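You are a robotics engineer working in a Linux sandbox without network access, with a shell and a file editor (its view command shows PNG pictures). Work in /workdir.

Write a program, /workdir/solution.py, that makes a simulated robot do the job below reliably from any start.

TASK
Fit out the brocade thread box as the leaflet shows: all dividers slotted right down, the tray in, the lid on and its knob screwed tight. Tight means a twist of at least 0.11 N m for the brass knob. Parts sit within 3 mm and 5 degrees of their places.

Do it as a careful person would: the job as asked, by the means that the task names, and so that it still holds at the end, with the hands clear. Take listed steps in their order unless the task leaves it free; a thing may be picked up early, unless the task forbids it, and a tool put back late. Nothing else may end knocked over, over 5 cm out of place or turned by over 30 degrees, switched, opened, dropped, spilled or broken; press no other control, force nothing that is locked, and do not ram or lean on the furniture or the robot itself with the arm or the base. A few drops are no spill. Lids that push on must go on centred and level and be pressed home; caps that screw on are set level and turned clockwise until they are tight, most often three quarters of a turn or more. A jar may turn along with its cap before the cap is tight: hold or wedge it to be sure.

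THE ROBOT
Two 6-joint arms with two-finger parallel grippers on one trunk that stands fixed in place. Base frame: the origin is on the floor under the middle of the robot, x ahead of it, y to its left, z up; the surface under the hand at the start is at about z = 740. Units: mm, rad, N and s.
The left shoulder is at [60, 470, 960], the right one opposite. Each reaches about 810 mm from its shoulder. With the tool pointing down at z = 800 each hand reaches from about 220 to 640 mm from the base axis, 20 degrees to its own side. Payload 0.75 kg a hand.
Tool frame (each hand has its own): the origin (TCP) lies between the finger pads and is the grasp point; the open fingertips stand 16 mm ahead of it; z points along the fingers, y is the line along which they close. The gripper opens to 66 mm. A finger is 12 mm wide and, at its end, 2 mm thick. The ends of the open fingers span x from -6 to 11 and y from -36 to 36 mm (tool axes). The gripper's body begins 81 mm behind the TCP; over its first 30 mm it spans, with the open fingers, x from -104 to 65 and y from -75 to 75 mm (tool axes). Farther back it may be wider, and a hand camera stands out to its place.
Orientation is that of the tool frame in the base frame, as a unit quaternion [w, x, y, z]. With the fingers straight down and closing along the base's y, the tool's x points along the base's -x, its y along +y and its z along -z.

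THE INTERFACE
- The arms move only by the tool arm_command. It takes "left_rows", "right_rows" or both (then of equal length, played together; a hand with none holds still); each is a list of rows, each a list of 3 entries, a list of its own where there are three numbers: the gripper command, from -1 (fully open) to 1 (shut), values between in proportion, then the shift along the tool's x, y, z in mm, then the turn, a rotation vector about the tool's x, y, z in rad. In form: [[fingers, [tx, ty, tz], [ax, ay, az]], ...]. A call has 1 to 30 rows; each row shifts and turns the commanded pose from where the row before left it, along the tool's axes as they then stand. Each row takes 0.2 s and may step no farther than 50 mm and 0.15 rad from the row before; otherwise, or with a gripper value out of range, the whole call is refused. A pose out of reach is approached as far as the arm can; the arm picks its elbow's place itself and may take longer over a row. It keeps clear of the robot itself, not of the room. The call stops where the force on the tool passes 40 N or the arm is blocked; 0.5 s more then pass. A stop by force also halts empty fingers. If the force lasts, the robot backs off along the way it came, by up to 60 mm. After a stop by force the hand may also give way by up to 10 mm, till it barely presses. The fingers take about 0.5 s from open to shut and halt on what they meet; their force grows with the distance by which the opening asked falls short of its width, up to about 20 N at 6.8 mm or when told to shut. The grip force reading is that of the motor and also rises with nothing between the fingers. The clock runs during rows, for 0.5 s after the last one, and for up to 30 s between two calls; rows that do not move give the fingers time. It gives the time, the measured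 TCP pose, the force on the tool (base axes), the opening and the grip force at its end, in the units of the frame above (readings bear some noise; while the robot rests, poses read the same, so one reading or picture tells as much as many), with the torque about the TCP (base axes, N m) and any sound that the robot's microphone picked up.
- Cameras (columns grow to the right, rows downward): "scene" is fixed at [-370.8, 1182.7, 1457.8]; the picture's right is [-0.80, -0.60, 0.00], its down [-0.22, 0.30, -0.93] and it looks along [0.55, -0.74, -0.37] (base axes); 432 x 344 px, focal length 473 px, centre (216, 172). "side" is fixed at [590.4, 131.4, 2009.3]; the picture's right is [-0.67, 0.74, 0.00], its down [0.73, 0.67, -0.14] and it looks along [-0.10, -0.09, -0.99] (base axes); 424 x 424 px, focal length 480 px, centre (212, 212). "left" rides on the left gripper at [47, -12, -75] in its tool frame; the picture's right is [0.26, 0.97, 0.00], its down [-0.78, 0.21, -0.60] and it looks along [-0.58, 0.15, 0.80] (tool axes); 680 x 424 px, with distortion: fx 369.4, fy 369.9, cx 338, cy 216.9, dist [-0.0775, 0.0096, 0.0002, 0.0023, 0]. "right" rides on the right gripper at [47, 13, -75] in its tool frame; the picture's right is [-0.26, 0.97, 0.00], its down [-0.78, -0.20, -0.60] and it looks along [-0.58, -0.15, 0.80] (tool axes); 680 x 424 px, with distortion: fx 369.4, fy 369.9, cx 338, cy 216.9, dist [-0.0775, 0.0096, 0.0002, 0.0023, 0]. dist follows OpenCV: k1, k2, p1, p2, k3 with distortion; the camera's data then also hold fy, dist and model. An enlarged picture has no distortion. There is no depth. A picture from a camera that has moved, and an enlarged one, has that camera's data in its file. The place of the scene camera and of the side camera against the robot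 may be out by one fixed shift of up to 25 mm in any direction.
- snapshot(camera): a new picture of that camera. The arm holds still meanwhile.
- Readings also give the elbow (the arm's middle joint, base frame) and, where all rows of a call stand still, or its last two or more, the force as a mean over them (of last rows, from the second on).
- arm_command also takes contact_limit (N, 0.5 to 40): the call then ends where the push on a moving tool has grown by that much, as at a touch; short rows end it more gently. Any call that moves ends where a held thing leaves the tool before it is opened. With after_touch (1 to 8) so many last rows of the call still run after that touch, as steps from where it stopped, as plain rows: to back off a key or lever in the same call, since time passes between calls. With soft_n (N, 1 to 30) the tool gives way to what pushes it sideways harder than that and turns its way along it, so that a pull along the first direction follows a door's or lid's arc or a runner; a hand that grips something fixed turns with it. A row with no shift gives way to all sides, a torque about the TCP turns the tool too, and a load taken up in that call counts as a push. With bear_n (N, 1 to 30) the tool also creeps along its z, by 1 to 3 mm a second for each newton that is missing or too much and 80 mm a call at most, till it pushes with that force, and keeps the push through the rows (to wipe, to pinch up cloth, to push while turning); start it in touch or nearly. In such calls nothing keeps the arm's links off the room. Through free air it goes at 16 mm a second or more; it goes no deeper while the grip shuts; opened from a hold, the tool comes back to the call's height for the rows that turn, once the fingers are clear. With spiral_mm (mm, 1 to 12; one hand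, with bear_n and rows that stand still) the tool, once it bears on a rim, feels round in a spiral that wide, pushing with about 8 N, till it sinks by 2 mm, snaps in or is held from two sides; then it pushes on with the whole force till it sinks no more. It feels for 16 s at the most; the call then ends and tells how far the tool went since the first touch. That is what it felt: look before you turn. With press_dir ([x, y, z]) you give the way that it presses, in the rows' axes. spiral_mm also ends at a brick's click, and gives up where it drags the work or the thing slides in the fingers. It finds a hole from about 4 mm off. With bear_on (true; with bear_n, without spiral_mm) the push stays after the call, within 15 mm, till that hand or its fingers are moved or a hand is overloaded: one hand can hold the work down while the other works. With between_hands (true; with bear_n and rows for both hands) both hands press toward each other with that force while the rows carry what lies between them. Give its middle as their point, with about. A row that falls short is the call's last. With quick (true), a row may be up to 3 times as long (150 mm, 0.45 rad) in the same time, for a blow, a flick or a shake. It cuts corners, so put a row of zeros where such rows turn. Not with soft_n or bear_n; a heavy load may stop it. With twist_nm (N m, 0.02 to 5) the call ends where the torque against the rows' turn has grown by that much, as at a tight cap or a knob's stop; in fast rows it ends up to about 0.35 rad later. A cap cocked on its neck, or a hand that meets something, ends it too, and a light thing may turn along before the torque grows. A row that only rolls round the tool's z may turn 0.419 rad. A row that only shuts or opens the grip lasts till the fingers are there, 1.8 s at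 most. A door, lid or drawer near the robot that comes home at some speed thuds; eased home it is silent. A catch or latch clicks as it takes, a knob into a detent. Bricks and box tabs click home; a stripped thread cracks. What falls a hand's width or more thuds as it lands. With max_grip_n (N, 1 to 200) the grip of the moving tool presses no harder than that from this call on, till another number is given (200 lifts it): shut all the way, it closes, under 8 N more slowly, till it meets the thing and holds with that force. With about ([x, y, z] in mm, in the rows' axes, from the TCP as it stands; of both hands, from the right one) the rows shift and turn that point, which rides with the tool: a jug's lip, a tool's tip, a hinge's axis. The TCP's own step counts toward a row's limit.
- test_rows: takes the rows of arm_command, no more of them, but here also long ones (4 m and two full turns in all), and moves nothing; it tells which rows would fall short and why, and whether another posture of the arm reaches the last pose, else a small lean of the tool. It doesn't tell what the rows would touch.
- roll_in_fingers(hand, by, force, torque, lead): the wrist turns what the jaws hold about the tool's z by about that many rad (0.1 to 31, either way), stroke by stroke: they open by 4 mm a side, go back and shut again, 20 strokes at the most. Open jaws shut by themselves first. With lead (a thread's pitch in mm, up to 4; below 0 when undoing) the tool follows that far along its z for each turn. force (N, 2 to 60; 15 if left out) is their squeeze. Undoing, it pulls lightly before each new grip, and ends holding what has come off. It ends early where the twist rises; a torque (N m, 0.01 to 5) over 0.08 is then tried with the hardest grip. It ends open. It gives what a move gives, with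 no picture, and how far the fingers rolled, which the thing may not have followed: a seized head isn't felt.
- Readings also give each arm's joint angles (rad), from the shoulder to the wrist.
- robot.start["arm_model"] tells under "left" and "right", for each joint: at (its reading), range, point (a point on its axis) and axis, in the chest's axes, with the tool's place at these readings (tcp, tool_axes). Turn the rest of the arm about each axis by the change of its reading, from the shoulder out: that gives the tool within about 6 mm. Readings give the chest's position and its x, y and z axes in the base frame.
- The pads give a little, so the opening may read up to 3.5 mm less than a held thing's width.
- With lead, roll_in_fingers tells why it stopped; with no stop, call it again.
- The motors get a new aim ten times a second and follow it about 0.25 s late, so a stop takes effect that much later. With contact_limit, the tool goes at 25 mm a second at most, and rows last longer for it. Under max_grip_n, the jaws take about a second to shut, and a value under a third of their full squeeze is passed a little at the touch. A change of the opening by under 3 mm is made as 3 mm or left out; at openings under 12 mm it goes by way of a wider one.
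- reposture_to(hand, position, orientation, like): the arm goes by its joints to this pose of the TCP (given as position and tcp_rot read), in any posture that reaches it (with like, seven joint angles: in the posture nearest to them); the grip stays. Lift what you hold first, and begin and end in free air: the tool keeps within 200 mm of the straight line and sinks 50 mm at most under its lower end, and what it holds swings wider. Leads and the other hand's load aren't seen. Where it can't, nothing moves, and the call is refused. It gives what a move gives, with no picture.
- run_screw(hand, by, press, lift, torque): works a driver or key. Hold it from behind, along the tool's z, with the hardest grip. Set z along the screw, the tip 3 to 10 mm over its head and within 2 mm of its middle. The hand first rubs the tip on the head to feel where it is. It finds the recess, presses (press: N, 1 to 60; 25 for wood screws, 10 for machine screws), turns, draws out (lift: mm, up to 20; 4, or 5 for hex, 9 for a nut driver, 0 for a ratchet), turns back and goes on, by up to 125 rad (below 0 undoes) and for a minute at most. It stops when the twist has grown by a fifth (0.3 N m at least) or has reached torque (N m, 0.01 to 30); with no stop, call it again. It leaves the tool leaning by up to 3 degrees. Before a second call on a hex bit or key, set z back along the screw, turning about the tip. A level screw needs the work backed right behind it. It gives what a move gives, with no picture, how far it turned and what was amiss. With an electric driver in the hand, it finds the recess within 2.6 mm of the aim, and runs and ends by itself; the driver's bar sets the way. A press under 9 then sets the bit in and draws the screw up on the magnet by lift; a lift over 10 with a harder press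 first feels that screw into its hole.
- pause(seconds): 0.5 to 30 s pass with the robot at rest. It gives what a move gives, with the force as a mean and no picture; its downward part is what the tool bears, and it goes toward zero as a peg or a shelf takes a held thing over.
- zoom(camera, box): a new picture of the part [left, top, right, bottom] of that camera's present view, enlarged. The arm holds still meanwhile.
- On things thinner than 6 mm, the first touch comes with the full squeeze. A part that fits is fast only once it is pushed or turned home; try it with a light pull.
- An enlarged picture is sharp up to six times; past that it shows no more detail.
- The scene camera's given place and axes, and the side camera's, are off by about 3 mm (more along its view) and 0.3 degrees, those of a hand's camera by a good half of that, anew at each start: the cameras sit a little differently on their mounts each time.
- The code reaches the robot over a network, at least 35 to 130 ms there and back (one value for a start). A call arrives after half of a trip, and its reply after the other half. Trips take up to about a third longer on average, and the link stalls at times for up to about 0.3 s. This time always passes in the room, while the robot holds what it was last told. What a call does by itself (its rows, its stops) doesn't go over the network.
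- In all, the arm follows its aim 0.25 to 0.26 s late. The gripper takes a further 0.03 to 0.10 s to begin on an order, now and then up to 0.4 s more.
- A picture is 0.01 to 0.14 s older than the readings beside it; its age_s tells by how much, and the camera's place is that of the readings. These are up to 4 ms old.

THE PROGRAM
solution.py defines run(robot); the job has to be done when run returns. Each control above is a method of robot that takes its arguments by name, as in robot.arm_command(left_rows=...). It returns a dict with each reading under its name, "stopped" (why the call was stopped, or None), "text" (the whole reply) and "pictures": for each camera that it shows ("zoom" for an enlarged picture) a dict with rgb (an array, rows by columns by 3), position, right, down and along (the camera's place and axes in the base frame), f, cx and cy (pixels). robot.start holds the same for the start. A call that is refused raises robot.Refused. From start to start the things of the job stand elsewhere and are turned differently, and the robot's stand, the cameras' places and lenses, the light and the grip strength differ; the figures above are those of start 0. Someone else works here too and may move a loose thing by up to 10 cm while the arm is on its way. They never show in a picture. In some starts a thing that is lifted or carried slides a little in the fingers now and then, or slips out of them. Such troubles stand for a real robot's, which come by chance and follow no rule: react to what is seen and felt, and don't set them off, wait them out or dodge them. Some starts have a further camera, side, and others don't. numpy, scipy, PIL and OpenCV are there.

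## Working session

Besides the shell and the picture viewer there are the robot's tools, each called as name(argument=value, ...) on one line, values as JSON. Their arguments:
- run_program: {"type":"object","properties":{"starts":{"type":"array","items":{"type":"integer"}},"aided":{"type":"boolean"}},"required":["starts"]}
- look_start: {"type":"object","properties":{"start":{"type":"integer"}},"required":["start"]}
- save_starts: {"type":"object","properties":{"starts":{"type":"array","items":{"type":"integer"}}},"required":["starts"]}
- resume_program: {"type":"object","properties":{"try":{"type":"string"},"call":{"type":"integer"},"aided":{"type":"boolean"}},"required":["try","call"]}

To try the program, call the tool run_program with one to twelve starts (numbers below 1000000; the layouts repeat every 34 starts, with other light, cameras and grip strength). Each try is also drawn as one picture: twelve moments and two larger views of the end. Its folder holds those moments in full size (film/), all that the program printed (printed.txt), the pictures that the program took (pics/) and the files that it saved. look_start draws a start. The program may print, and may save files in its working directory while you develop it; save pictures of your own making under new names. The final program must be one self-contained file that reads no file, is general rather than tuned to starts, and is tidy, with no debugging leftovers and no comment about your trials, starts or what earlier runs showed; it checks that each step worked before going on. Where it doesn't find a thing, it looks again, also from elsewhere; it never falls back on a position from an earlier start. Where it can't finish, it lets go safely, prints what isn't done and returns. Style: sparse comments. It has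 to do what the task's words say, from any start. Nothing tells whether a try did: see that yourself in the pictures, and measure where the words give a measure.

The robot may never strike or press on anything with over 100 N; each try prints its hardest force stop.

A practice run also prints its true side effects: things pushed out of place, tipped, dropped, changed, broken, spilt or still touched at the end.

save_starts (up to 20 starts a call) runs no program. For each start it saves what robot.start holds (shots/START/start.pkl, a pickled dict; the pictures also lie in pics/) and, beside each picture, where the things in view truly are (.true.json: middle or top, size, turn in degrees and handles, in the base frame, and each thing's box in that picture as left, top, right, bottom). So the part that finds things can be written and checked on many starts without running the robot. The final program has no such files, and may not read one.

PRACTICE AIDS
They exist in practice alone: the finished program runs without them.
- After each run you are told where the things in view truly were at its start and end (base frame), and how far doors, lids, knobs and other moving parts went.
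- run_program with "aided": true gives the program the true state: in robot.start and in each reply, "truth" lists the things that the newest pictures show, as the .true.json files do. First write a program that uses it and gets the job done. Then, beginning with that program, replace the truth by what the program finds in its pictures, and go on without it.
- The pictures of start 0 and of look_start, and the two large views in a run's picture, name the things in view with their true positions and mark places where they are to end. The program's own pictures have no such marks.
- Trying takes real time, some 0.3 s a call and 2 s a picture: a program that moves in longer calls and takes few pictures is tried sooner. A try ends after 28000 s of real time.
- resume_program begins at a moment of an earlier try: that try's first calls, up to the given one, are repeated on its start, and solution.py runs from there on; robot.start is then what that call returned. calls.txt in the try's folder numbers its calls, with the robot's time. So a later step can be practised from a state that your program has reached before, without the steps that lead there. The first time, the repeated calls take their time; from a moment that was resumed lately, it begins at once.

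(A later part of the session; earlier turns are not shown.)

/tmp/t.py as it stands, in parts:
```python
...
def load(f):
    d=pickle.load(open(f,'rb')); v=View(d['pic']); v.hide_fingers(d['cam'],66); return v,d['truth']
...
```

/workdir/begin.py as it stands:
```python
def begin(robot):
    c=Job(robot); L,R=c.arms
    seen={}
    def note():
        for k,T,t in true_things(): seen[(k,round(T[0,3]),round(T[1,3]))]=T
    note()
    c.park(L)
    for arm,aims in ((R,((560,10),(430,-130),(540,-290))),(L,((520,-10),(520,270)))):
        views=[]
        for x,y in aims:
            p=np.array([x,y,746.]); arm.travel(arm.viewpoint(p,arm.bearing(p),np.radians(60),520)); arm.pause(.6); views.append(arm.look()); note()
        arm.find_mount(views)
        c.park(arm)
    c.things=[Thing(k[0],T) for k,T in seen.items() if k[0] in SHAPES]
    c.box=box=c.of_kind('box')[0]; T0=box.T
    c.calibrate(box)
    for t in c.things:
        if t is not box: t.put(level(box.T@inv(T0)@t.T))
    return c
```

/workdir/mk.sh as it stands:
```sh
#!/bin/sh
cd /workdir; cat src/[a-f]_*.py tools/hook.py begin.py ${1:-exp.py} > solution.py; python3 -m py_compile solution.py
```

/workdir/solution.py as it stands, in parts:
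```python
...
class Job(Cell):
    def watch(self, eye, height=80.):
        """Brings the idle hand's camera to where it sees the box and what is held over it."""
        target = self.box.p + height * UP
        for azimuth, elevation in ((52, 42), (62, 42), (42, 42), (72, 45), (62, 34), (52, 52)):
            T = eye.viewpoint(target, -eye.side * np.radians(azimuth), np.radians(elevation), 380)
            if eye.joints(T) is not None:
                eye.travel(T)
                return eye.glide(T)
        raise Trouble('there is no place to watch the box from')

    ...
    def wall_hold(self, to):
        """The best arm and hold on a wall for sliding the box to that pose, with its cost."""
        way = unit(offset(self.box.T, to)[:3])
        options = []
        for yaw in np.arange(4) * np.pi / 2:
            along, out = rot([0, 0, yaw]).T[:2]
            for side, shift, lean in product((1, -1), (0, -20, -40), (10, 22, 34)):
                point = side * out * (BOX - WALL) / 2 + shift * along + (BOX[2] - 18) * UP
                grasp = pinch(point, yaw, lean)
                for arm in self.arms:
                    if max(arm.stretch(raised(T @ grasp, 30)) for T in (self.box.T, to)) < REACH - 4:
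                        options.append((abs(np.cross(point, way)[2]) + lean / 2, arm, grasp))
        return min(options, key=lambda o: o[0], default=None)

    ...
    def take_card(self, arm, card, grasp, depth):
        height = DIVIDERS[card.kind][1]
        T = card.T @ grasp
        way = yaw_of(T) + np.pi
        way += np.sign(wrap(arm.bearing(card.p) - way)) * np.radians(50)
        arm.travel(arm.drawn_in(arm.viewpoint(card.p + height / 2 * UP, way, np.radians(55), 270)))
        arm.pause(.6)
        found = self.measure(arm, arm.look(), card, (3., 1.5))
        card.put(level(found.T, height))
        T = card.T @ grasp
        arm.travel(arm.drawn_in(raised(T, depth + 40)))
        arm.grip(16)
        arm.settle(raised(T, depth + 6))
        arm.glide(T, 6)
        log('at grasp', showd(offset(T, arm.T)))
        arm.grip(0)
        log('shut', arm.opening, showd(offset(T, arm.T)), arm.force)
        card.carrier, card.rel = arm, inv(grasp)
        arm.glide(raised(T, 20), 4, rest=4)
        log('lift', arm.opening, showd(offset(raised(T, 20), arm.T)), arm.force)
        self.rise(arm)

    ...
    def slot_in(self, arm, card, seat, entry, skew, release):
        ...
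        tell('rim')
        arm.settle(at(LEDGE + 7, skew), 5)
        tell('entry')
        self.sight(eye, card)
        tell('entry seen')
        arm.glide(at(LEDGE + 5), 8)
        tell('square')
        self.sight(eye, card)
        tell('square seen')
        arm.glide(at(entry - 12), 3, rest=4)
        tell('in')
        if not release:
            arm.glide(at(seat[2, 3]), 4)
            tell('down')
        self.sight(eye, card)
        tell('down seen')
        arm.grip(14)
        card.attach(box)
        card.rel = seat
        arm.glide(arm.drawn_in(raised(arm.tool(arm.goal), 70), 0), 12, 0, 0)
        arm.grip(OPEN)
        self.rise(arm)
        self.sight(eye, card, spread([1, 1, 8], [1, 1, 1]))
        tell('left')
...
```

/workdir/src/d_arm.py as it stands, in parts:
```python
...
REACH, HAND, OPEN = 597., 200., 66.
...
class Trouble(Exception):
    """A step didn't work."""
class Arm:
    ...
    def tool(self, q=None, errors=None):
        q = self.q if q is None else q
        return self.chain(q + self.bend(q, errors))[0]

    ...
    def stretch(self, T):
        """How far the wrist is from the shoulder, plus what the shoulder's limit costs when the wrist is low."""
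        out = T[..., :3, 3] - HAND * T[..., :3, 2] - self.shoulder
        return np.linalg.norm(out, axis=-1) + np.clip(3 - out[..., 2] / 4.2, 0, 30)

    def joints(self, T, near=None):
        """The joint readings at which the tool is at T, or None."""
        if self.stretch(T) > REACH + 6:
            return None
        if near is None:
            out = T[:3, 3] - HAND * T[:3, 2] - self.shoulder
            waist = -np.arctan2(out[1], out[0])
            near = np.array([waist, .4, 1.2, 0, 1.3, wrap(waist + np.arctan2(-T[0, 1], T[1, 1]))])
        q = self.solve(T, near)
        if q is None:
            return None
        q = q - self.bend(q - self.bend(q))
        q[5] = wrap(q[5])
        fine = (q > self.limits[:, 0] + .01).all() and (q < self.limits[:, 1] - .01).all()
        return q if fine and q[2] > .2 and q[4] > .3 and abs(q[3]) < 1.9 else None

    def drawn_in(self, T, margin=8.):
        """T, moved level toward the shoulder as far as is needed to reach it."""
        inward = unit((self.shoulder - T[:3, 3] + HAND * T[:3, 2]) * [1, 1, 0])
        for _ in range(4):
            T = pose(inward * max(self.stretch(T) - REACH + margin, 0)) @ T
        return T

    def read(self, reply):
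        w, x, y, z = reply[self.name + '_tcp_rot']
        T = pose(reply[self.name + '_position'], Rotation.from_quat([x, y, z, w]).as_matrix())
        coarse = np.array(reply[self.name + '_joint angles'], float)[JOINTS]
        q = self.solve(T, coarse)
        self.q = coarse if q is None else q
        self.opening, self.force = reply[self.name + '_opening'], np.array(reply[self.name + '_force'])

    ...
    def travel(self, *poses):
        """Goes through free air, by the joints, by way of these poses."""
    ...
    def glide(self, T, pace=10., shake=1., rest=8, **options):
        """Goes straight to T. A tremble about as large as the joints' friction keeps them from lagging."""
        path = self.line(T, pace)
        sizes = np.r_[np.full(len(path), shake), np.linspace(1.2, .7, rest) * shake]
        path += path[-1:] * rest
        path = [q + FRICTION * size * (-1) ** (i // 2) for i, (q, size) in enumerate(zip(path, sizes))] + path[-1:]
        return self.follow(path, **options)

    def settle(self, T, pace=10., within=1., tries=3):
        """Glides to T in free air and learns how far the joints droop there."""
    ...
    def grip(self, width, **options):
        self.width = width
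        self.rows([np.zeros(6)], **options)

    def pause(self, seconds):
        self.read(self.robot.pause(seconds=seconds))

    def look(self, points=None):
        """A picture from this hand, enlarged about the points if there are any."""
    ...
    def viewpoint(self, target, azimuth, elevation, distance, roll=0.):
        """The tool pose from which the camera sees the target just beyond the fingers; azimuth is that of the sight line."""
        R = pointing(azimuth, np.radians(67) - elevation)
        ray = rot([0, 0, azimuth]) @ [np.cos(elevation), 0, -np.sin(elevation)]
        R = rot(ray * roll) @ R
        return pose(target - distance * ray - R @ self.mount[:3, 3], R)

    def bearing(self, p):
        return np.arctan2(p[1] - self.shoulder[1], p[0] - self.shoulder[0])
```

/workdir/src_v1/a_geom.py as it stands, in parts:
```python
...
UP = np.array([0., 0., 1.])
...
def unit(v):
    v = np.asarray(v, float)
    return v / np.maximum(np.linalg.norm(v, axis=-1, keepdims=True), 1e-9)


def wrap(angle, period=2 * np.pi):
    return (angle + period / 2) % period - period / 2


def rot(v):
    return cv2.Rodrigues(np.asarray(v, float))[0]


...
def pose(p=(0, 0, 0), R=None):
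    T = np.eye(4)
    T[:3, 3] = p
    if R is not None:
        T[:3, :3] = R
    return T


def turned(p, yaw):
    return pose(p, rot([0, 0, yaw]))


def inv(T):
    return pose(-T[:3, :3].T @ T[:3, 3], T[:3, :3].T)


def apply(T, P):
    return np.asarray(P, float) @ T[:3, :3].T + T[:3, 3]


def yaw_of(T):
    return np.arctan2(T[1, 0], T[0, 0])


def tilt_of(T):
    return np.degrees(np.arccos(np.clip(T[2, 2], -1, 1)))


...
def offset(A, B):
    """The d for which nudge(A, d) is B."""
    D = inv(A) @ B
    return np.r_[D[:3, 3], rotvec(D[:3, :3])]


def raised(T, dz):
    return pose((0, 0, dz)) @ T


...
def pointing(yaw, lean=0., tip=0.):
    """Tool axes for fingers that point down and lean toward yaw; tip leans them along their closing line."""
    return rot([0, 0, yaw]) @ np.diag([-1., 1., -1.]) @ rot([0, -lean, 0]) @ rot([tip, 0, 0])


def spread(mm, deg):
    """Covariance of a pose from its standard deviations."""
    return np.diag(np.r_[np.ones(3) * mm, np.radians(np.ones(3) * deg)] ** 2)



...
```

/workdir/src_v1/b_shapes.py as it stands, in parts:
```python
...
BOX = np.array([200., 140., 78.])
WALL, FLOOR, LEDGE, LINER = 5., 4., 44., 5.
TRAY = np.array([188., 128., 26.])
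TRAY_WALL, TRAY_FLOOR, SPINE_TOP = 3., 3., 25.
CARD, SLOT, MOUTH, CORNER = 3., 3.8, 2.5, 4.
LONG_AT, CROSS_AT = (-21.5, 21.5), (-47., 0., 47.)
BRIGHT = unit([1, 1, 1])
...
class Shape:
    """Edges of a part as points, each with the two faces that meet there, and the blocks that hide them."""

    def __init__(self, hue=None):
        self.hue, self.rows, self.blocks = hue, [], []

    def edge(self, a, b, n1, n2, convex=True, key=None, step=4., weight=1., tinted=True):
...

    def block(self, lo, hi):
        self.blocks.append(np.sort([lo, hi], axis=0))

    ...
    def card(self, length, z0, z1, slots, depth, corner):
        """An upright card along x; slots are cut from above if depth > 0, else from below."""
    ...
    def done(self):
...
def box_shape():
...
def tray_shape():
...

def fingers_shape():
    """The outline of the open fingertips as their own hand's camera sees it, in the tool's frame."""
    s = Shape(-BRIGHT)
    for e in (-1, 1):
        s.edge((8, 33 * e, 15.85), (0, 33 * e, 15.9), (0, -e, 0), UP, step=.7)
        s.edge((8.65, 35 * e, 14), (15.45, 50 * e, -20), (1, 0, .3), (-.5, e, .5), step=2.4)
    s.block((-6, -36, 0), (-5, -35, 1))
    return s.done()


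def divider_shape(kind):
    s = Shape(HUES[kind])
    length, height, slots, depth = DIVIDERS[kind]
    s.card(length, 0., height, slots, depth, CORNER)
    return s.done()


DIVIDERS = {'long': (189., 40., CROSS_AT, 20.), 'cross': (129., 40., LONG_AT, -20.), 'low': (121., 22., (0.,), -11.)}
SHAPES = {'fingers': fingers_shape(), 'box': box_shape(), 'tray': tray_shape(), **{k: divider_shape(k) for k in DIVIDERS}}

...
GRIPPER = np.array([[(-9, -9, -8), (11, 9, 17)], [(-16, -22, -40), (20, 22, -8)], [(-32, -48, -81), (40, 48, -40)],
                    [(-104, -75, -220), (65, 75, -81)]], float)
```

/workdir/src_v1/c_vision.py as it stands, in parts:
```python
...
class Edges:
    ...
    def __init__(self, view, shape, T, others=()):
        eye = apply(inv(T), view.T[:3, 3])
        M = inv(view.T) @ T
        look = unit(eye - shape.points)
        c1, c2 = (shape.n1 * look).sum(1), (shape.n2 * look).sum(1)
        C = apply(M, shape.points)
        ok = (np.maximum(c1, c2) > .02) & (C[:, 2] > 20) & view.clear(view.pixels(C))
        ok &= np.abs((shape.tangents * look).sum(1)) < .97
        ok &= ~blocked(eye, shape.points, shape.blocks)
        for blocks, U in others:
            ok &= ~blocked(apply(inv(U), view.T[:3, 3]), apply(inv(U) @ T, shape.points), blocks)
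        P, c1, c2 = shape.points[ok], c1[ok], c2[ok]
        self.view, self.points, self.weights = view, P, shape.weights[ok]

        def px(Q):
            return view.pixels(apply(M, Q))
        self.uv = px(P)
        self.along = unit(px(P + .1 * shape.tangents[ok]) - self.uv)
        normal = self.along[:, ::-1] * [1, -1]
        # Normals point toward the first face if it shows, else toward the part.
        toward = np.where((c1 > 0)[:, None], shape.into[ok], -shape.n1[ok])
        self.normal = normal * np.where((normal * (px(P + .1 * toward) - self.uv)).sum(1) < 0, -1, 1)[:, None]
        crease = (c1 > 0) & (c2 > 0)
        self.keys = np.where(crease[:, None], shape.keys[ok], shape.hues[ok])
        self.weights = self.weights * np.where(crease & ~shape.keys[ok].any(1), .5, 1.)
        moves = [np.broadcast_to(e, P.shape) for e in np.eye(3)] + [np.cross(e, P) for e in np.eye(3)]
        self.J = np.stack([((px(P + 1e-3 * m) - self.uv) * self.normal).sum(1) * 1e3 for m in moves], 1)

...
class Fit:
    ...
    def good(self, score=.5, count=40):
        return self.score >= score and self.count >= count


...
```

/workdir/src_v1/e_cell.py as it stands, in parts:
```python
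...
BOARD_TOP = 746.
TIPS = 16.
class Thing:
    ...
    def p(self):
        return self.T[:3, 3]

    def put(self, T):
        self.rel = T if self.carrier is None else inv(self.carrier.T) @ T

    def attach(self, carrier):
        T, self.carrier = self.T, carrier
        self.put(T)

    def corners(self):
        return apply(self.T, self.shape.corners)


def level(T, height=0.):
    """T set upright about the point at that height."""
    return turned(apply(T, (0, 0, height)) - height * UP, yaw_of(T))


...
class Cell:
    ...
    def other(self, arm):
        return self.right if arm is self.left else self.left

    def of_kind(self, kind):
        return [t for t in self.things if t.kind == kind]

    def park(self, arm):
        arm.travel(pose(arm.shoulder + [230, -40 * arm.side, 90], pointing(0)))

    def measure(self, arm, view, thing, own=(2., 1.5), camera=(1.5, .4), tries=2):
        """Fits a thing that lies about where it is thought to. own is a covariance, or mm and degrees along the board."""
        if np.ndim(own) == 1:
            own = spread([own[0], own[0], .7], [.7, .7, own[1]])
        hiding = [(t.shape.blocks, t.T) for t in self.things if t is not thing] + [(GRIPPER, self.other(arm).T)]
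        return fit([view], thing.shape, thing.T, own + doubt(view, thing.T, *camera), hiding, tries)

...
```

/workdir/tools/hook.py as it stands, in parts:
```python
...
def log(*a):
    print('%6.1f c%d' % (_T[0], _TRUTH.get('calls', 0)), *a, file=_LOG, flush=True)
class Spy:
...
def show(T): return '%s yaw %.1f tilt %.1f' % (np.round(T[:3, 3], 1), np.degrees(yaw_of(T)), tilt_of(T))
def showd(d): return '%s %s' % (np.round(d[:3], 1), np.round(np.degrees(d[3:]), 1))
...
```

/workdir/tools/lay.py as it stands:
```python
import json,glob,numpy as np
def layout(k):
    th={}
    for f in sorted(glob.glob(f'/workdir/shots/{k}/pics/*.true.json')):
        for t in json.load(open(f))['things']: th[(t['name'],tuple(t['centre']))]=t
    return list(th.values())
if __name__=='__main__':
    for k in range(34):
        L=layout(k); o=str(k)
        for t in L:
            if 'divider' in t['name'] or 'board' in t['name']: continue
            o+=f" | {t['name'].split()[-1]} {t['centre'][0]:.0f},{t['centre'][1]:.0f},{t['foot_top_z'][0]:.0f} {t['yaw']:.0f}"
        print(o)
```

View /tmp/m.png

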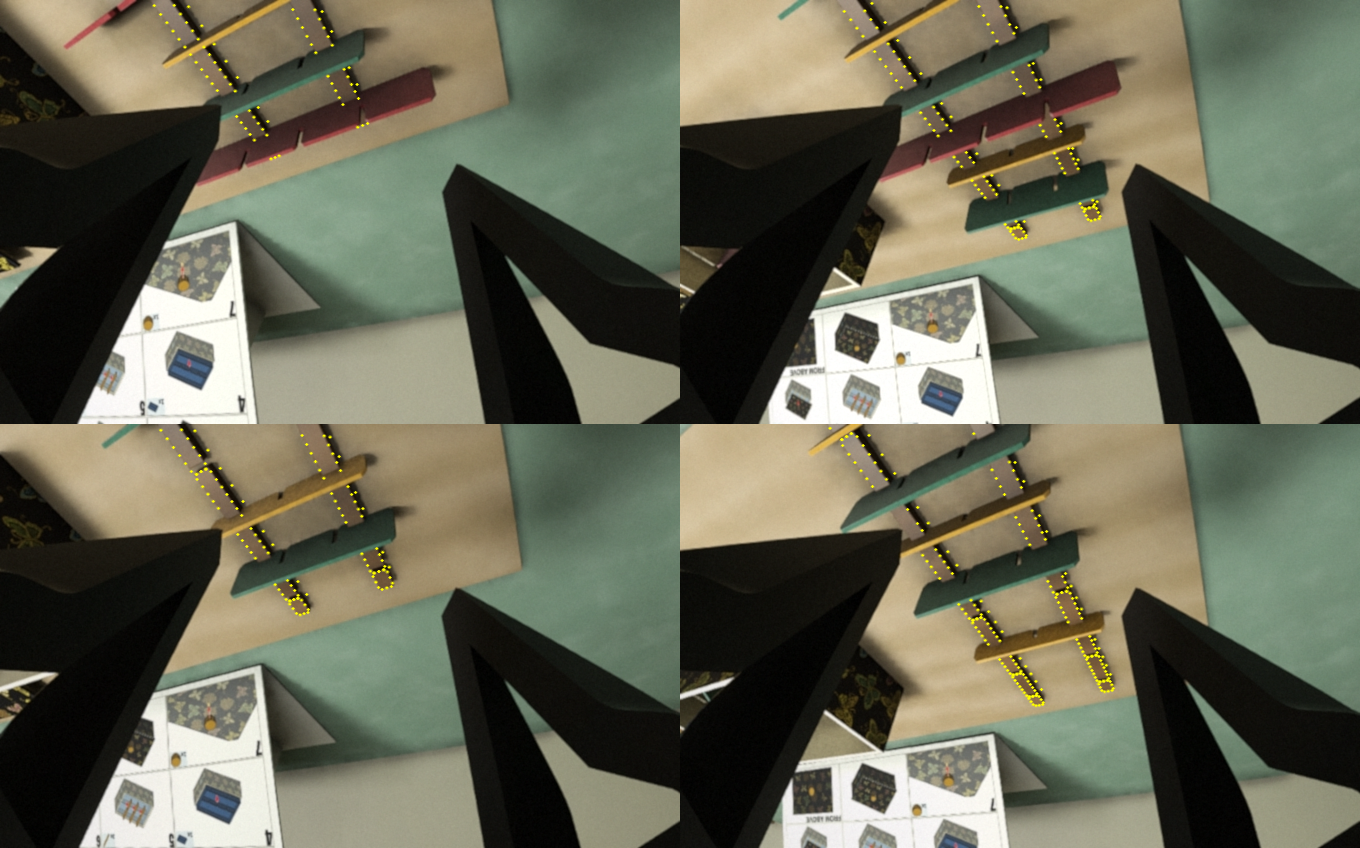

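```bash
cd /workdir && python3 - <<'E'
s=open('src/b_shapes.py').read()
s=s.replace('''    def __init__(self, hue=None):
        self.hue, self.rows, self.blocks = hue, [], []
''','''    def __init__(self, hue=None, creases=.5):
        self.hue, self.creases, self.rows, self.blocks = hue, creases, [], []
''')
s=s.replace('''    def block(self, lo, hi):''','''    def drum(self, r, z0, z1, weight=1., sides=24):
        ring = [rot([0, 0, 2 * np.pi * i / sides])[:, 0] for i in range(sides)]
        for a, b, c in zip(ring, ring[1:] + ring[:1], ring[2:] + ring[:2]):
            self.edge(r * a + z1 * UP, r * b + z1 * UP, UP, unit(a + b), weight=weight)
            self.edge(r * a + z0 * UP, r * b + z0 * UP, -UP, unit(a + b), weight=weight / 2)
            self.edge(r * b + z0 * UP, r * b + z1 * UP, unit(a + b), unit(b + c), step=2., weight=weight)
        self.block((-.7 * r, -.7 * r, z0), (.7 * r, .7 * r, z1))

    def block(self, lo, hi):''')
s=s.replace('''def fingers_shape():''','''def lid_shape():
    s = Shape(-BRIGHT, creases=0.)
    hx, hy = LID[0] / 2 - .4, LID[1] / 2 - .4
    s.ring(hx, hy, LID[2] - .4, UP, 1, step=5.)
    s.ring(hx, hy, PLUG + .4, -UP, 1, step=5.)
    s.block((-hx, -hy, PLUG), (hx, hy, LID[2]))
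    return s.done()


def knob_shape():
    s = Shape(creases=0.)
    s.drum(KNOB[0] / 2, NECK, KNOB[1] - 1.5)
    return s.done()


def rack_shape():
    s = Shape(-BRIGHT)
    ends = np.r_[-RAIL[1] / 2, np.repeat(RACK_SLOTS, 2) + np.tile([-2, 2], len(RACK_SLOTS)), RAIL[1] / 2]
    w, h = RAIL[0] / 2, RAIL[2]
    for x, (a, b) in product(RAILS_AT, ends.reshape(-1, 2)):
        for e, y in ((-1, a), (1, b)):
            s.edge((x + e * w, a, h), (x + e * w, b, h), UP, (e, 0, 0), key=BRIGHT, step=7.)
            s.edge((x + e * w, a, 0), (x + e * w, b, 0), -UP, (e, 0, 0), step=12., weight=.4)
            if abs(y) == RAIL[1] / 2:
                s.edge((x - w, y, h), (x + w, y, h), UP, (0, e, 0), key=BRIGHT, step=2.)
        s.block((x - w, a, 0), (x + w, b, h))
    return s.done()


def fingers_shape():''')
s=s.replace('''LONG_AT, CROSS_AT =''','''LID, PLUG, STUD = np.array([206., 146., 10.]), 5., 10.
KNOB, NECK = (26., 18.), 5.
RAIL, RAILS_AT, RACK_SLOTS = (12., 320., 12.), (-38., 38.), np.arange(-140., 141., 40.)
LONG_AT, CROSS_AT =''')
s=s.replace("""SHAPES = {'fingers': fingers_shape(), 'box': box_shape(), 'tray': tray_shape(), **{k: divider_shape(k) for k in DIVIDERS}}""",
"""SHAPES = {'fingers': fingers_shape(), 'box': box_shape(), 'tray': tray_shape(), 'lid': lid_shape(), 'knob': knob_shape(),
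          'rack': rack_shape(), **{kind: divider_shape(kind) for kind in DIVIDERS}}""")
open('src/b_shapes.py','w').write(s)
s=open('src/c_vision.py').read()
s=s.replace('''        ok &= np.abs((shape.tangents * look).sum(1)) < .97
''','''        ok &= np.abs((shape.tangents * look).sum(1)) < .97
        if not shape.creases:
            ok &= np.minimum(c1, c2) <= 0
''')
s=s.replace("np.where(crease & ~shape.keys[ok].any(1), .5, 1.)","np.where(crease & ~shape.keys[ok].any(1), shape.creases, 1.)")
s=s.replace("ok = (np.maximum(c1, c2) > .02)","ok = (np.maximum(c1, c2) > 0)")
open('src/c_vision.py','w').write(s)
E
cat > /tmp/r.py <<'E'
exec(open('/workdir/tools/dev.py').read())
def ld(n):
    d=pickle.load(open('/workdir/runs/006_start28/%s.pkl'%n,'rb')); print(d.keys() if isinstance(d,dict) else type(d)); return d
d=ld('knob')
E
python3 /tmp/r.py
```

```text
dict_keys(['pic', 'cam', 'read', 'truth'])
```

```bash
cd /workdir && python3 - <<'E'
import sys; sys.path.append('tools')
from lay import layout
for k in range(34):
    L=layout(k); b=[t for t in L if 'board' in t['name']]; kn=[t for t in L if 'knob' in t['name']]; d=[t for t in L if 'divider' in t['name']]
    b=b[0]
    print(k,b['centre'],b['size'],b['yaw'],'knob rel',[round(kn[0]['centre'][i]-b['centre'][i]) for i in (0,1)], sorted((round(t['centre'][0]-b['centre'][0]),round(t['centre'][1]-b['centre'][1]),t['name'][:3]) for t in d)[:2])
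print([t for t in layout(0) if 'lid' in t['name'] or 'knob' in t['name']])
E
```

```text
0 [505.0, -60.0, 749.0] [800.0, 380.0, 18.0] -90.0 knob rel [-169, -46] [(-140, 260, 'low'), (-100, 260, 'cro')]
1 [555.0, 40.0, 749.0] [800.0, 380.0, 18.0] -90.0 knob rel [-141, -125] [(-140, 260, 'low'), (-100, 260, 'cro')]
2 [605.0, 90.0, 749.0] [800.0, 380.0, 18.0] -90.0 knob rel [-189, -123] [(-140, 260, 'low'), (-100, 260, 'cro')]
3 [505.0, -10.0, 749.0] [800.0, 380.0, 18.0] -90.0 knob rel [-164, -55] [(-140, 260, 'low'), (-100, 260, 'cro')]
4 [505.0, -10.0, 749.0] [800.0, 380.0, 18.0] -90.0 knob rel [-170, -85] [(-140, 260, 'low'), (-100, 260, 'cro')]Traceback (most recent call last):
  File "<stdin>", line 5, in <module>
IndexError: list index out of range
```

```bash
cd /workdir && python3 - <<'E'
s=open('src/d_arm.py').read()
s=s.replace('''    def joints(self, T, near=None):''','''    def strain(self, T, lift):
        """How ill it suits the arm to be at these poses and as much above them; infinite where it can't."""
        far = np.maximum(self.stretch(T), self.stretch(raised(T, lift)))
        out = T[..., :2, 3] - self.shoulder[:2]
        twist = np.degrees(np.abs(wrap(np.arctan2(-T[..., 0, 1], T[..., 1, 1]) - np.arctan2(out[..., 1], out[..., 0]))))
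        return np.where((far < REACH - 2) & (twist < 125), np.maximum(far - 555, 0) ** 2 / 80 + twist / 16, np.inf)

    def joints(self, T, near=None):''')
open('src/d_arm.py','w').write(s)
E
cat > src/f_job.py <<'E'


# ---------------------------------------------------------------- handling

CARRY = BOARD_TOP + BOX[2] + 80
IN_HAND = spread([2.5, 1.2, 2.5], [1.2, 3., 1.])
# For each part: the height of what is pinched, how deep the fingers take it, and its width between them.
HOLDS = {'long': (40., 30., CARD), 'cross': (40., 30., CARD), 'low': (22., 12., CARD), 'tray': (SPINE_TOP, 18., CARD),
         'lid': (LID[2] + STUD, 9., 6.), 'knob': (KNOB[1], 14., KNOB[0])}
# For each divider: the height in its base at which it enters its slots, and how askew it passes the box's rim.
ENTRIES = {'long': (LEDGE, 14.), 'cross': (FLOOR + 20, 17.), 'low': (TRAY_FLOOR + 11, 0.)}
SEATS = {'long': [pose((0, y, FLOOR)) for y in LONG_AT], 'cross': [turned((x, 0, FLOOR), np.pi / 2) for x in CROSS_AT],
         'tray': [pose((0, 0, LEDGE))], 'low': [turned((x, 0, TRAY_FLOOR), np.pi / 2) for x in CROSS_AT],
         'lid': [pose((0, 0, BOX[2] - PLUG))]}
HALF_TURN = turned((0, 0, 0), np.pi)


def pinch(point, yaw, lean, middle=3.):
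    """The tool's pose with the middle of its fingertips at that point; lean is in degrees."""
    return pose(point, pointing(yaw, np.radians(lean))) @ pose((-middle, 0, -TIPS))


def about(point, turn):
    return pose(point, rot(turn)) @ pose(-np.asarray(point, float))


def holds(kind):
    """Ways to pinch a part, in its own frame, and what each costs."""
    top, depth, _ = HOLDS[kind]
    turns = 24 if kind in ('lid', 'knob') else 2
    grasps, costs = [], []
    for yaw, lean in product(np.arange(turns) * 2 * np.pi / turns, range(0, 37, 3)):
        a = np.radians(lean)
        point = rot([0, 0, yaw]) @ [depth / 2 * np.tan(a), 0, top - depth + 6 * np.sin(a)]
        grasps.append(pinch(point, yaw, lean, 0. if kind == 'knob' else 3.))
        costs.append((lean - (0 if kind == 'knob' else 9)) ** 2 / 25)
    return np.array(grasps), np.array(costs)


def clashes(T, width, points, margin=4.):
    """Whether a hand at T, open that wide, would meet any of the points."""
    blocks = GRIPPER + [[[-margin, -margin - width / 2, -margin], [margin, margin + width / 2, 0]]]
    P = apply(inv(T), points)[:, None]
    return ((P > blocks[:, 0]) & (P < blocks[:, 1])).all(2).any()


class Hands(Cell):
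    """Picking up, lining up and setting down."""

    def watch(self, eye, height=80.):
        """Brings the idle hand's camera to where it sees the box and what is held over it."""
        target = self.box.p + height * UP
        for azimuth, elevation in ((52, 42), (62, 42), (42, 42), (72, 45), (62, 34), (52, 52)):
            T = eye.viewpoint(target, -eye.side * np.radians(azimuth), np.radians(elevation), 380)
            if eye.joints(T) is not None:
                eye.travel(T)
                return eye.glide(T)
        raise Trouble('there is no place to watch the box from')

    def rise(self, arm, z=CARRY):
        T = arm.tool(arm.goal)
        if T[2, 3] < z:
            arm.glide(arm.drawn_in(raised(T, z - T[2, 3])), 25, 0, 0)

    def choose(self, part, seats, arms=None):
        """The cheapest (cost, arm, grasp, seat) for taking a part to one of these poses."""
        grasps, costs = holds(part.kind)
        options = []
        for arm, (i, seat) in product(arms or self.arms, enumerate(seats)):
            total = costs + arm.strain(part.T @ grasps, 30) + arm.strain(seat @ grasps, BOARD_TOP + BOX[2] + 14 - seat[2, 3])
            options.append((total.min(), arm, grasps[total.argmin()], i))
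        return min(options, key=lambda o: o[0])

    def locate(self, arm, part, way):
        """Measures a part from close by, with the hand that is about to take it."""
        arm.travel(arm.drawn_in(arm.viewpoint(part.p + 15 * UP, way, np.radians(55), 330 if part.kind in ('tray', 'lid') else 270)))
        arm.pause(.6)
        found = self.measure(arm, arm.look(part.corners()), part, (4., 2.))
        if not found.good(.5, 25):
            raise Trouble(f'the {part.kind} is not where it was')
        part.put(level(found.T, HOLDS[part.kind][0]))

    def take(self, arm, part, grasp):
        _, depth, width = HOLDS[part.kind]
        way = yaw_of(part.T @ grasp) + np.pi
        if part.kind in DIVIDERS:
            way += np.sign(wrap(arm.bearing(part.p) - way)) * np.radians(50)
        self.locate(arm, part, way)
        T = part.T @ grasp
        arm.travel(arm.drawn_in(raised(T, depth + 40)))
        arm.grip(width + 14)
        arm.settle(raised(T, depth + 5))
        arm.settle(T, 6, within=1.5, tries=2)
        log('at grasp', showd(offset(T, arm.T)))
        arm.grip(0)
        log('shut', arm.opening, showd(offset(T, arm.T)), arm.force)
        part.carrier, part.rel = arm, inv(grasp)
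        arm.glide(raised(T, 20), 4, rest=4)
        log('lift', arm.opening, showd(offset(raised(T, 20), arm.T)), arm.force)
        self.rise(arm)

    def let_go(self, arm, part, base, seat):
        arm.grip(HOLDS[part.kind][2] + 11)
        part.carrier, part.rel = base, seat

    def leave(self, arm):
        arm.glide(arm.drawn_in(raised(arm.tool(arm.goal), 45), 0), 12, 0, 0)
        arm.width = OPEN
        self.rise(arm)

    def sight(self, eye, base, part, own=IN_HAND):
        view = eye.look(np.vstack([self.box.corners(), part.corners()]))
        found = self.measure(eye, view, self.box, (2.5, 1.5), (1., .3))
        if found.good(.55, 80):
            self.box.put(found.T)
        if base is not self.box:
            found = self.measure(eye, view, base, (.7, .3), (.1, .03))
            if found.good(.5, 60):
                base.put(found.T)
        found = self.measure(eye, view, part, own, (.3, .1))
        if found.good(.45, 25):
            part.put(found.T)
        return found

    def slot_in(self, arm, card, base, seat):
        eye = self.other(arm)
        entry, skew = ENTRIES[card.kind]
        skew *= np.sign(wrap(arm.bearing(base.p) - yaw_of(base.T @ seat @ inv(card.rel)) - np.pi))
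        rim = self.box.p[2] + BOX[2] - base.p[2]

        def at(z, yaw=0.):
            return base.T @ raised(seat, z - seat[2, 3]) @ turned((0, 0, 0), np.radians(yaw)) @ inv(card.rel)

        def tell(s):
            log(s, showd(offset(base.T @ seat, card.T)), arm.force, arm.opening)
        arm.travel(arm.drawn_in(at(rim + 50, skew)))
        arm.settle(at(rim + 12, skew), tries=2)
        self.sight(eye, base, card)
        tell('hover')
        arm.settle(at(rim + 4, skew), tries=1)
        if skew:
            arm.settle(at(LEDGE + 6, skew), 5, tries=2)
            tell('entry')
            arm.glide(at(LEDGE + 6), 8, rest=4)
        for _ in range(3):
            arm.settle(at(entry + 3), 5, tries=1)
            tell('square')
            self.sight(eye, base, card)
            tell('square seen')
            d = offset(base.T @ seat, card.T)
            if abs(d[1]) + abs(d[5]) * 90 < 1.2 and abs(d[2] + seat[2, 3] - entry - 3) < 2.5:
                break
        if card.kind != 'low':
            arm.glide(at(entry - 2), 3, rest=2)
        tell('in')
        self.let_go(arm, card, base, seat)
        self.sight(eye, base, card, spread([1, 1, 6], [1, 1, 1]))
        tell('opened')
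        self.leave(arm)
        self.sight(eye, base, card, spread([1, 1, 4], [1, 1, 1]))
        tell('left')

    def lower_in(self, arm, part, seat, half, dip):
        """Sets the tray or the lid into the box: one corner first, against the walls, and then level."""
        eye, box = self.other(arm), self.box
        out = box.T[:3, :3].T @ (box.p - arm.shoulder)
        signs = np.r_[np.sign(out[:2]), 0]
        inner = signs * (BOX / 2 - WALL)
        corner = seat[:3, :3].T @ (signs * [*half, 0])
        tilt = np.array([-signs[1] / half[1], signs[0] / half[0], 0]) * (dip + 5) / 2

        def at(z, gap, share):
            return box.T @ pose(inner - signs * gap + z * UP, rot(tilt * share) @ seat[:3, :3]) @ pose(-corner) @ inv(part.rel)

        def tell(s):
            log(s, showd(offset(box.T @ seat, part.T)), arm.force, arm.opening)
        arm.travel(arm.drawn_in(at(BOX[2] + 50, 1, 0)))
        arm.settle(at(BOX[2] + 25, 1, 0), tries=2)
        self.sight(eye, box, part)
        tell('hover')
        arm.settle(at(BOX[2] + 4, 4, 1), 8)
        self.sight(eye, box, part)
        tell('tilted')
        arm.settle(at(BOX[2] - dip, 4, 1), 4, tries=2)
        tell('dipped')
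        arm.glide(at(BOX[2] - dip, -1.5, 1), 2, rest=4)
        tell('pushed')
        self.sight(eye, box, part)
        tell('pushed seen')
        arm.glide(at(BOX[2] - dip - 2, -.5, 0), 2, rest=4)
        tell('level')
        self.sight(eye, box, part)
        tell('level seen')
        arm.glide(at(seat[2, 3] - 1, 1, 0), 4, rest=4)
        tell('down')
        self.sight(eye, box, part)
        tell('down seen')
        self.let_go(arm, part, box, seat)
        self.leave(arm)
        self.sight(eye, box, part, spread([1, 1, 4], [1, 1, 1]))
        tell('left')

    def wall_hold(self, to):
        """The best arm and hold on a wall for sliding the box to that pose, with its cost."""
        way = unit(offset(self.box.T, to)[:3])
        options = []
        for yaw in np.arange(4) * np.pi / 2:
            along, out = rot([0, 0, yaw]).T[:2]
            for side, shift, lean in product((1, -1), (0, -20, -40), (10, 22, 34)):
                point = side * out * (BOX - WALL) / 2 + shift * along + (BOX[2] - 18) * UP
                grasp = pinch(point, yaw, lean)
                for arm in self.arms:
                    if max(arm.stretch(raised(T @ grasp, 30)) for T in (self.box.T, to)) < REACH - 4:
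                        options.append((abs(np.cross(point, way)[2]) + lean / 2, arm, grasp))
        return min(options, key=lambda o: o[0], default=None)

    def slide_box(self, to):
        box = self.box
        _, arm, grasp = self.wall_hold(to)
        T = box.T @ grasp
        arm.travel(arm.drawn_in(raised(T, 90)), arm.drawn_in(raised(T, 45)))
        arm.grip(22)
        arm.settle(raised(T, 26))
        arm.glide(T, 8, rest=4)
        arm.grip(0)
        log('wall', arm.opening, show(arm.T))
        box.attach(arm)
        arm.glide(raised(to @ grasp, -2), 10)
        box.attach(None)
        box.put(level(box.T))
        log('slid', show(box.T), arm.force)
        arm.grip(22)
        self.leave(arm)
        self.park(arm)


class Job(Hands):
    def fit_part(self, part, base, seat):
        seats = [seat] if part.kind == 'lid' else [seat, seat @ HALF_TURN]
        cost, arm, grasp, i = self.choose(part, [base.T @ s for s in seats])
        log('=====', part.kind, arm.name, 'cost %.1f' % cost, 'lean %.0f' % (180 - tilt_of(grasp)))
        if not np.isfinite(cost):
            raise Trouble(f'the {part.kind} is out of reach')
        self.watch(self.other(arm))
        self.take(arm, part, grasp)
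        if part.kind in DIVIDERS:
            self.slot_in(arm, part, base, seats[i])
        elif part.kind == 'tray':
            self.lower_in(arm, part, seats[i], TRAY[:2] / 2, 5.)
E
cat > exp.py <<'E'
def run(robot):
    c=begin(Spy(robot)); L,R=c.arms; box=c.box
    c.slide_box(turned((440,25,box.p[2]),yaw_of(box.T)))
    c.watch(R); f=c.measure(R,R.look(),box,(6,5)); box.put(f.T)
    tray=c.of_kind('tray')[0]; lid=c.of_kind('lid')[0]
    for kind in ('long','cross','tray','low'):
        parts=sorted(c.of_kind(kind),key=lambda t:t.p[0])
        base=tray if kind=='low' else box
        seats=sorted(SEATS[kind],key=lambda s:-np.linalg.norm((base.T@s)[:3,3]-R.shoulder))
        for part,seat in zip(parts,seats): c.fit_part(part,base,seat)
    cost,arm,G,i=c.choose(lid,[box.T@SEATS['lid'][0]]); log('lid',cost,arm.name,180-tilt_of(G))
    c.watch(L); c.take(arm,lid,G)
    arm.travel(arm.drawn_in(raised(box.T,200)@inv(lid.rel))); arm.pause(.6)
    L.look(lid.corners())
    for az,el in ((-60,10),(-40,0),(-70,-8)):
        try:
            L.travel(L.viewpoint(lid.p,np.radians(az),np.radians(el),330)); L.pause(.6); v=L.look(); 
            L.look(lid.corners()); k=np.argmin(np.linalg.norm(lid.corners()-L.T[:3,3],axis=1)); L.look(lid.corners()[k:k+1])
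        except Trouble as e: log(e)
    _pk.dump(lid.T,open('lid.pkl','wb'))
E
./mk.sh
```

```text
(no output)
```

run_program(starts=[28], aided=true)

```text
start 28: the program crashed; ended at 556 s after 286 calls; force stops 1, the hardest at 46 N; side effects: tbox low0 is still touched; tbox tray is still touched; picture: runs/018_start28/film.png
truly, at the start (base frame, mm): low divider middle [315.0, 350.0, 757.0], turned -90.0 degrees; cross divider middle [355.0, 350.0, 766.0], turned -90.0 degrees; low divider middle [395.0, 350.0, 757.0], turned -90.0 degrees; cross divider middle [435.0, 350.0, 766.0], turned -90.0 degrees; long divider middle [475.0, 350.0, 766.0], turned -90.0 degrees; low divider middle [515.0, 350.0, 757.0], turned -90.0 degrees; cross divider middle [555.0, 350.0, 766.0], turned -90.0 degrees; long divider middle [595.0, 350.0, 766.0], turned -90.0 degrees; lift-out tray middle [365.0, -170.0, 759.0], turned -87.0 degrees; brocade lid middle [545.0, -170.0, 768.0], turned -92.0 degrees; brass knob middle [286.0, 6.0, 755.0], turned -95.0 degrees; brocade thread box middle [475.0, 90.0, 785.0], turned -90.0 degrees; cartonnage board middle [455.0, 90.0, 749.0], turned -90.0 degrees
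truly, at the end (base frame, mm): low divider middle [455.0, 68.0, 841.0], turned 0.0 degrees; cross divider middle [455.0, 73.0, 770.0], turned 1.0 degrees; low divider middle [396.0, 350.0, 757.0], turned -90.0 degrees; cross divider middle [454.0, 26.0, 770.0], turned 1.0 degrees; long divider middle [476.0, 26.0, 770.0], turned -90.0 degrees; low divider middle [516.0, 350.0, 757.0], turned -90.0 degrees; cross divider middle [454.0, -21.0, 770.0], turned 0.0 degrees; long divider middle [433.0, 26.0, 770.0], turned -90.0 degrees; lift-out tray middle [455.0, 29.0, 820.0], turned -90.0 degrees; brocade lid middle [548.0, -177.0, 768.0], turned -90.0 degrees; brass knob middle [287.0, 6.0, 755.0], turned -95.0 degrees; brocade thread box middle [454.0, 26.0, 785.0], turned -90.0 degrees; cartonnage board middle [456.0, 90.0, 749.0], turned -90.0 degrees; thread box leaflet middle [769.0, 12.0, 873.0], turned -91.0 degrees
Traceback (most recent call last):
  File "solution.py", line 1200, in run
    for part,seat in zip(parts,seats): c.fit_part(part,base,seat)
                                       ~~~~~~~~~~^^^^^^^^^^^^^^^^
  File "solution.py", line 1105, in fit_part
    self.slot_in(arm, part, base, seats[i])
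    ~~~~~~~~~~~~^^^^^^^^^^^^^^^^^^^^^^^^^^^
  File "solution.py", line 1004, in slot_in
    arm.settle(at(entry + 3), 5, tries=1)
    ~~~~~~~~~~^^^^^^^^^^^^^^^^^^^^^^^^^^^
  File "solution.py", line 691, in settle
    raise Trouble(f'the {self.name} arm was stopped: {stopped}')
<run_path>.Trouble: the left arm was stopped: stopped in row 3 (left hand): the force on the tool passed its limit at 46 N (the readings are from after the stop); the commanded pose is now the measured one
```

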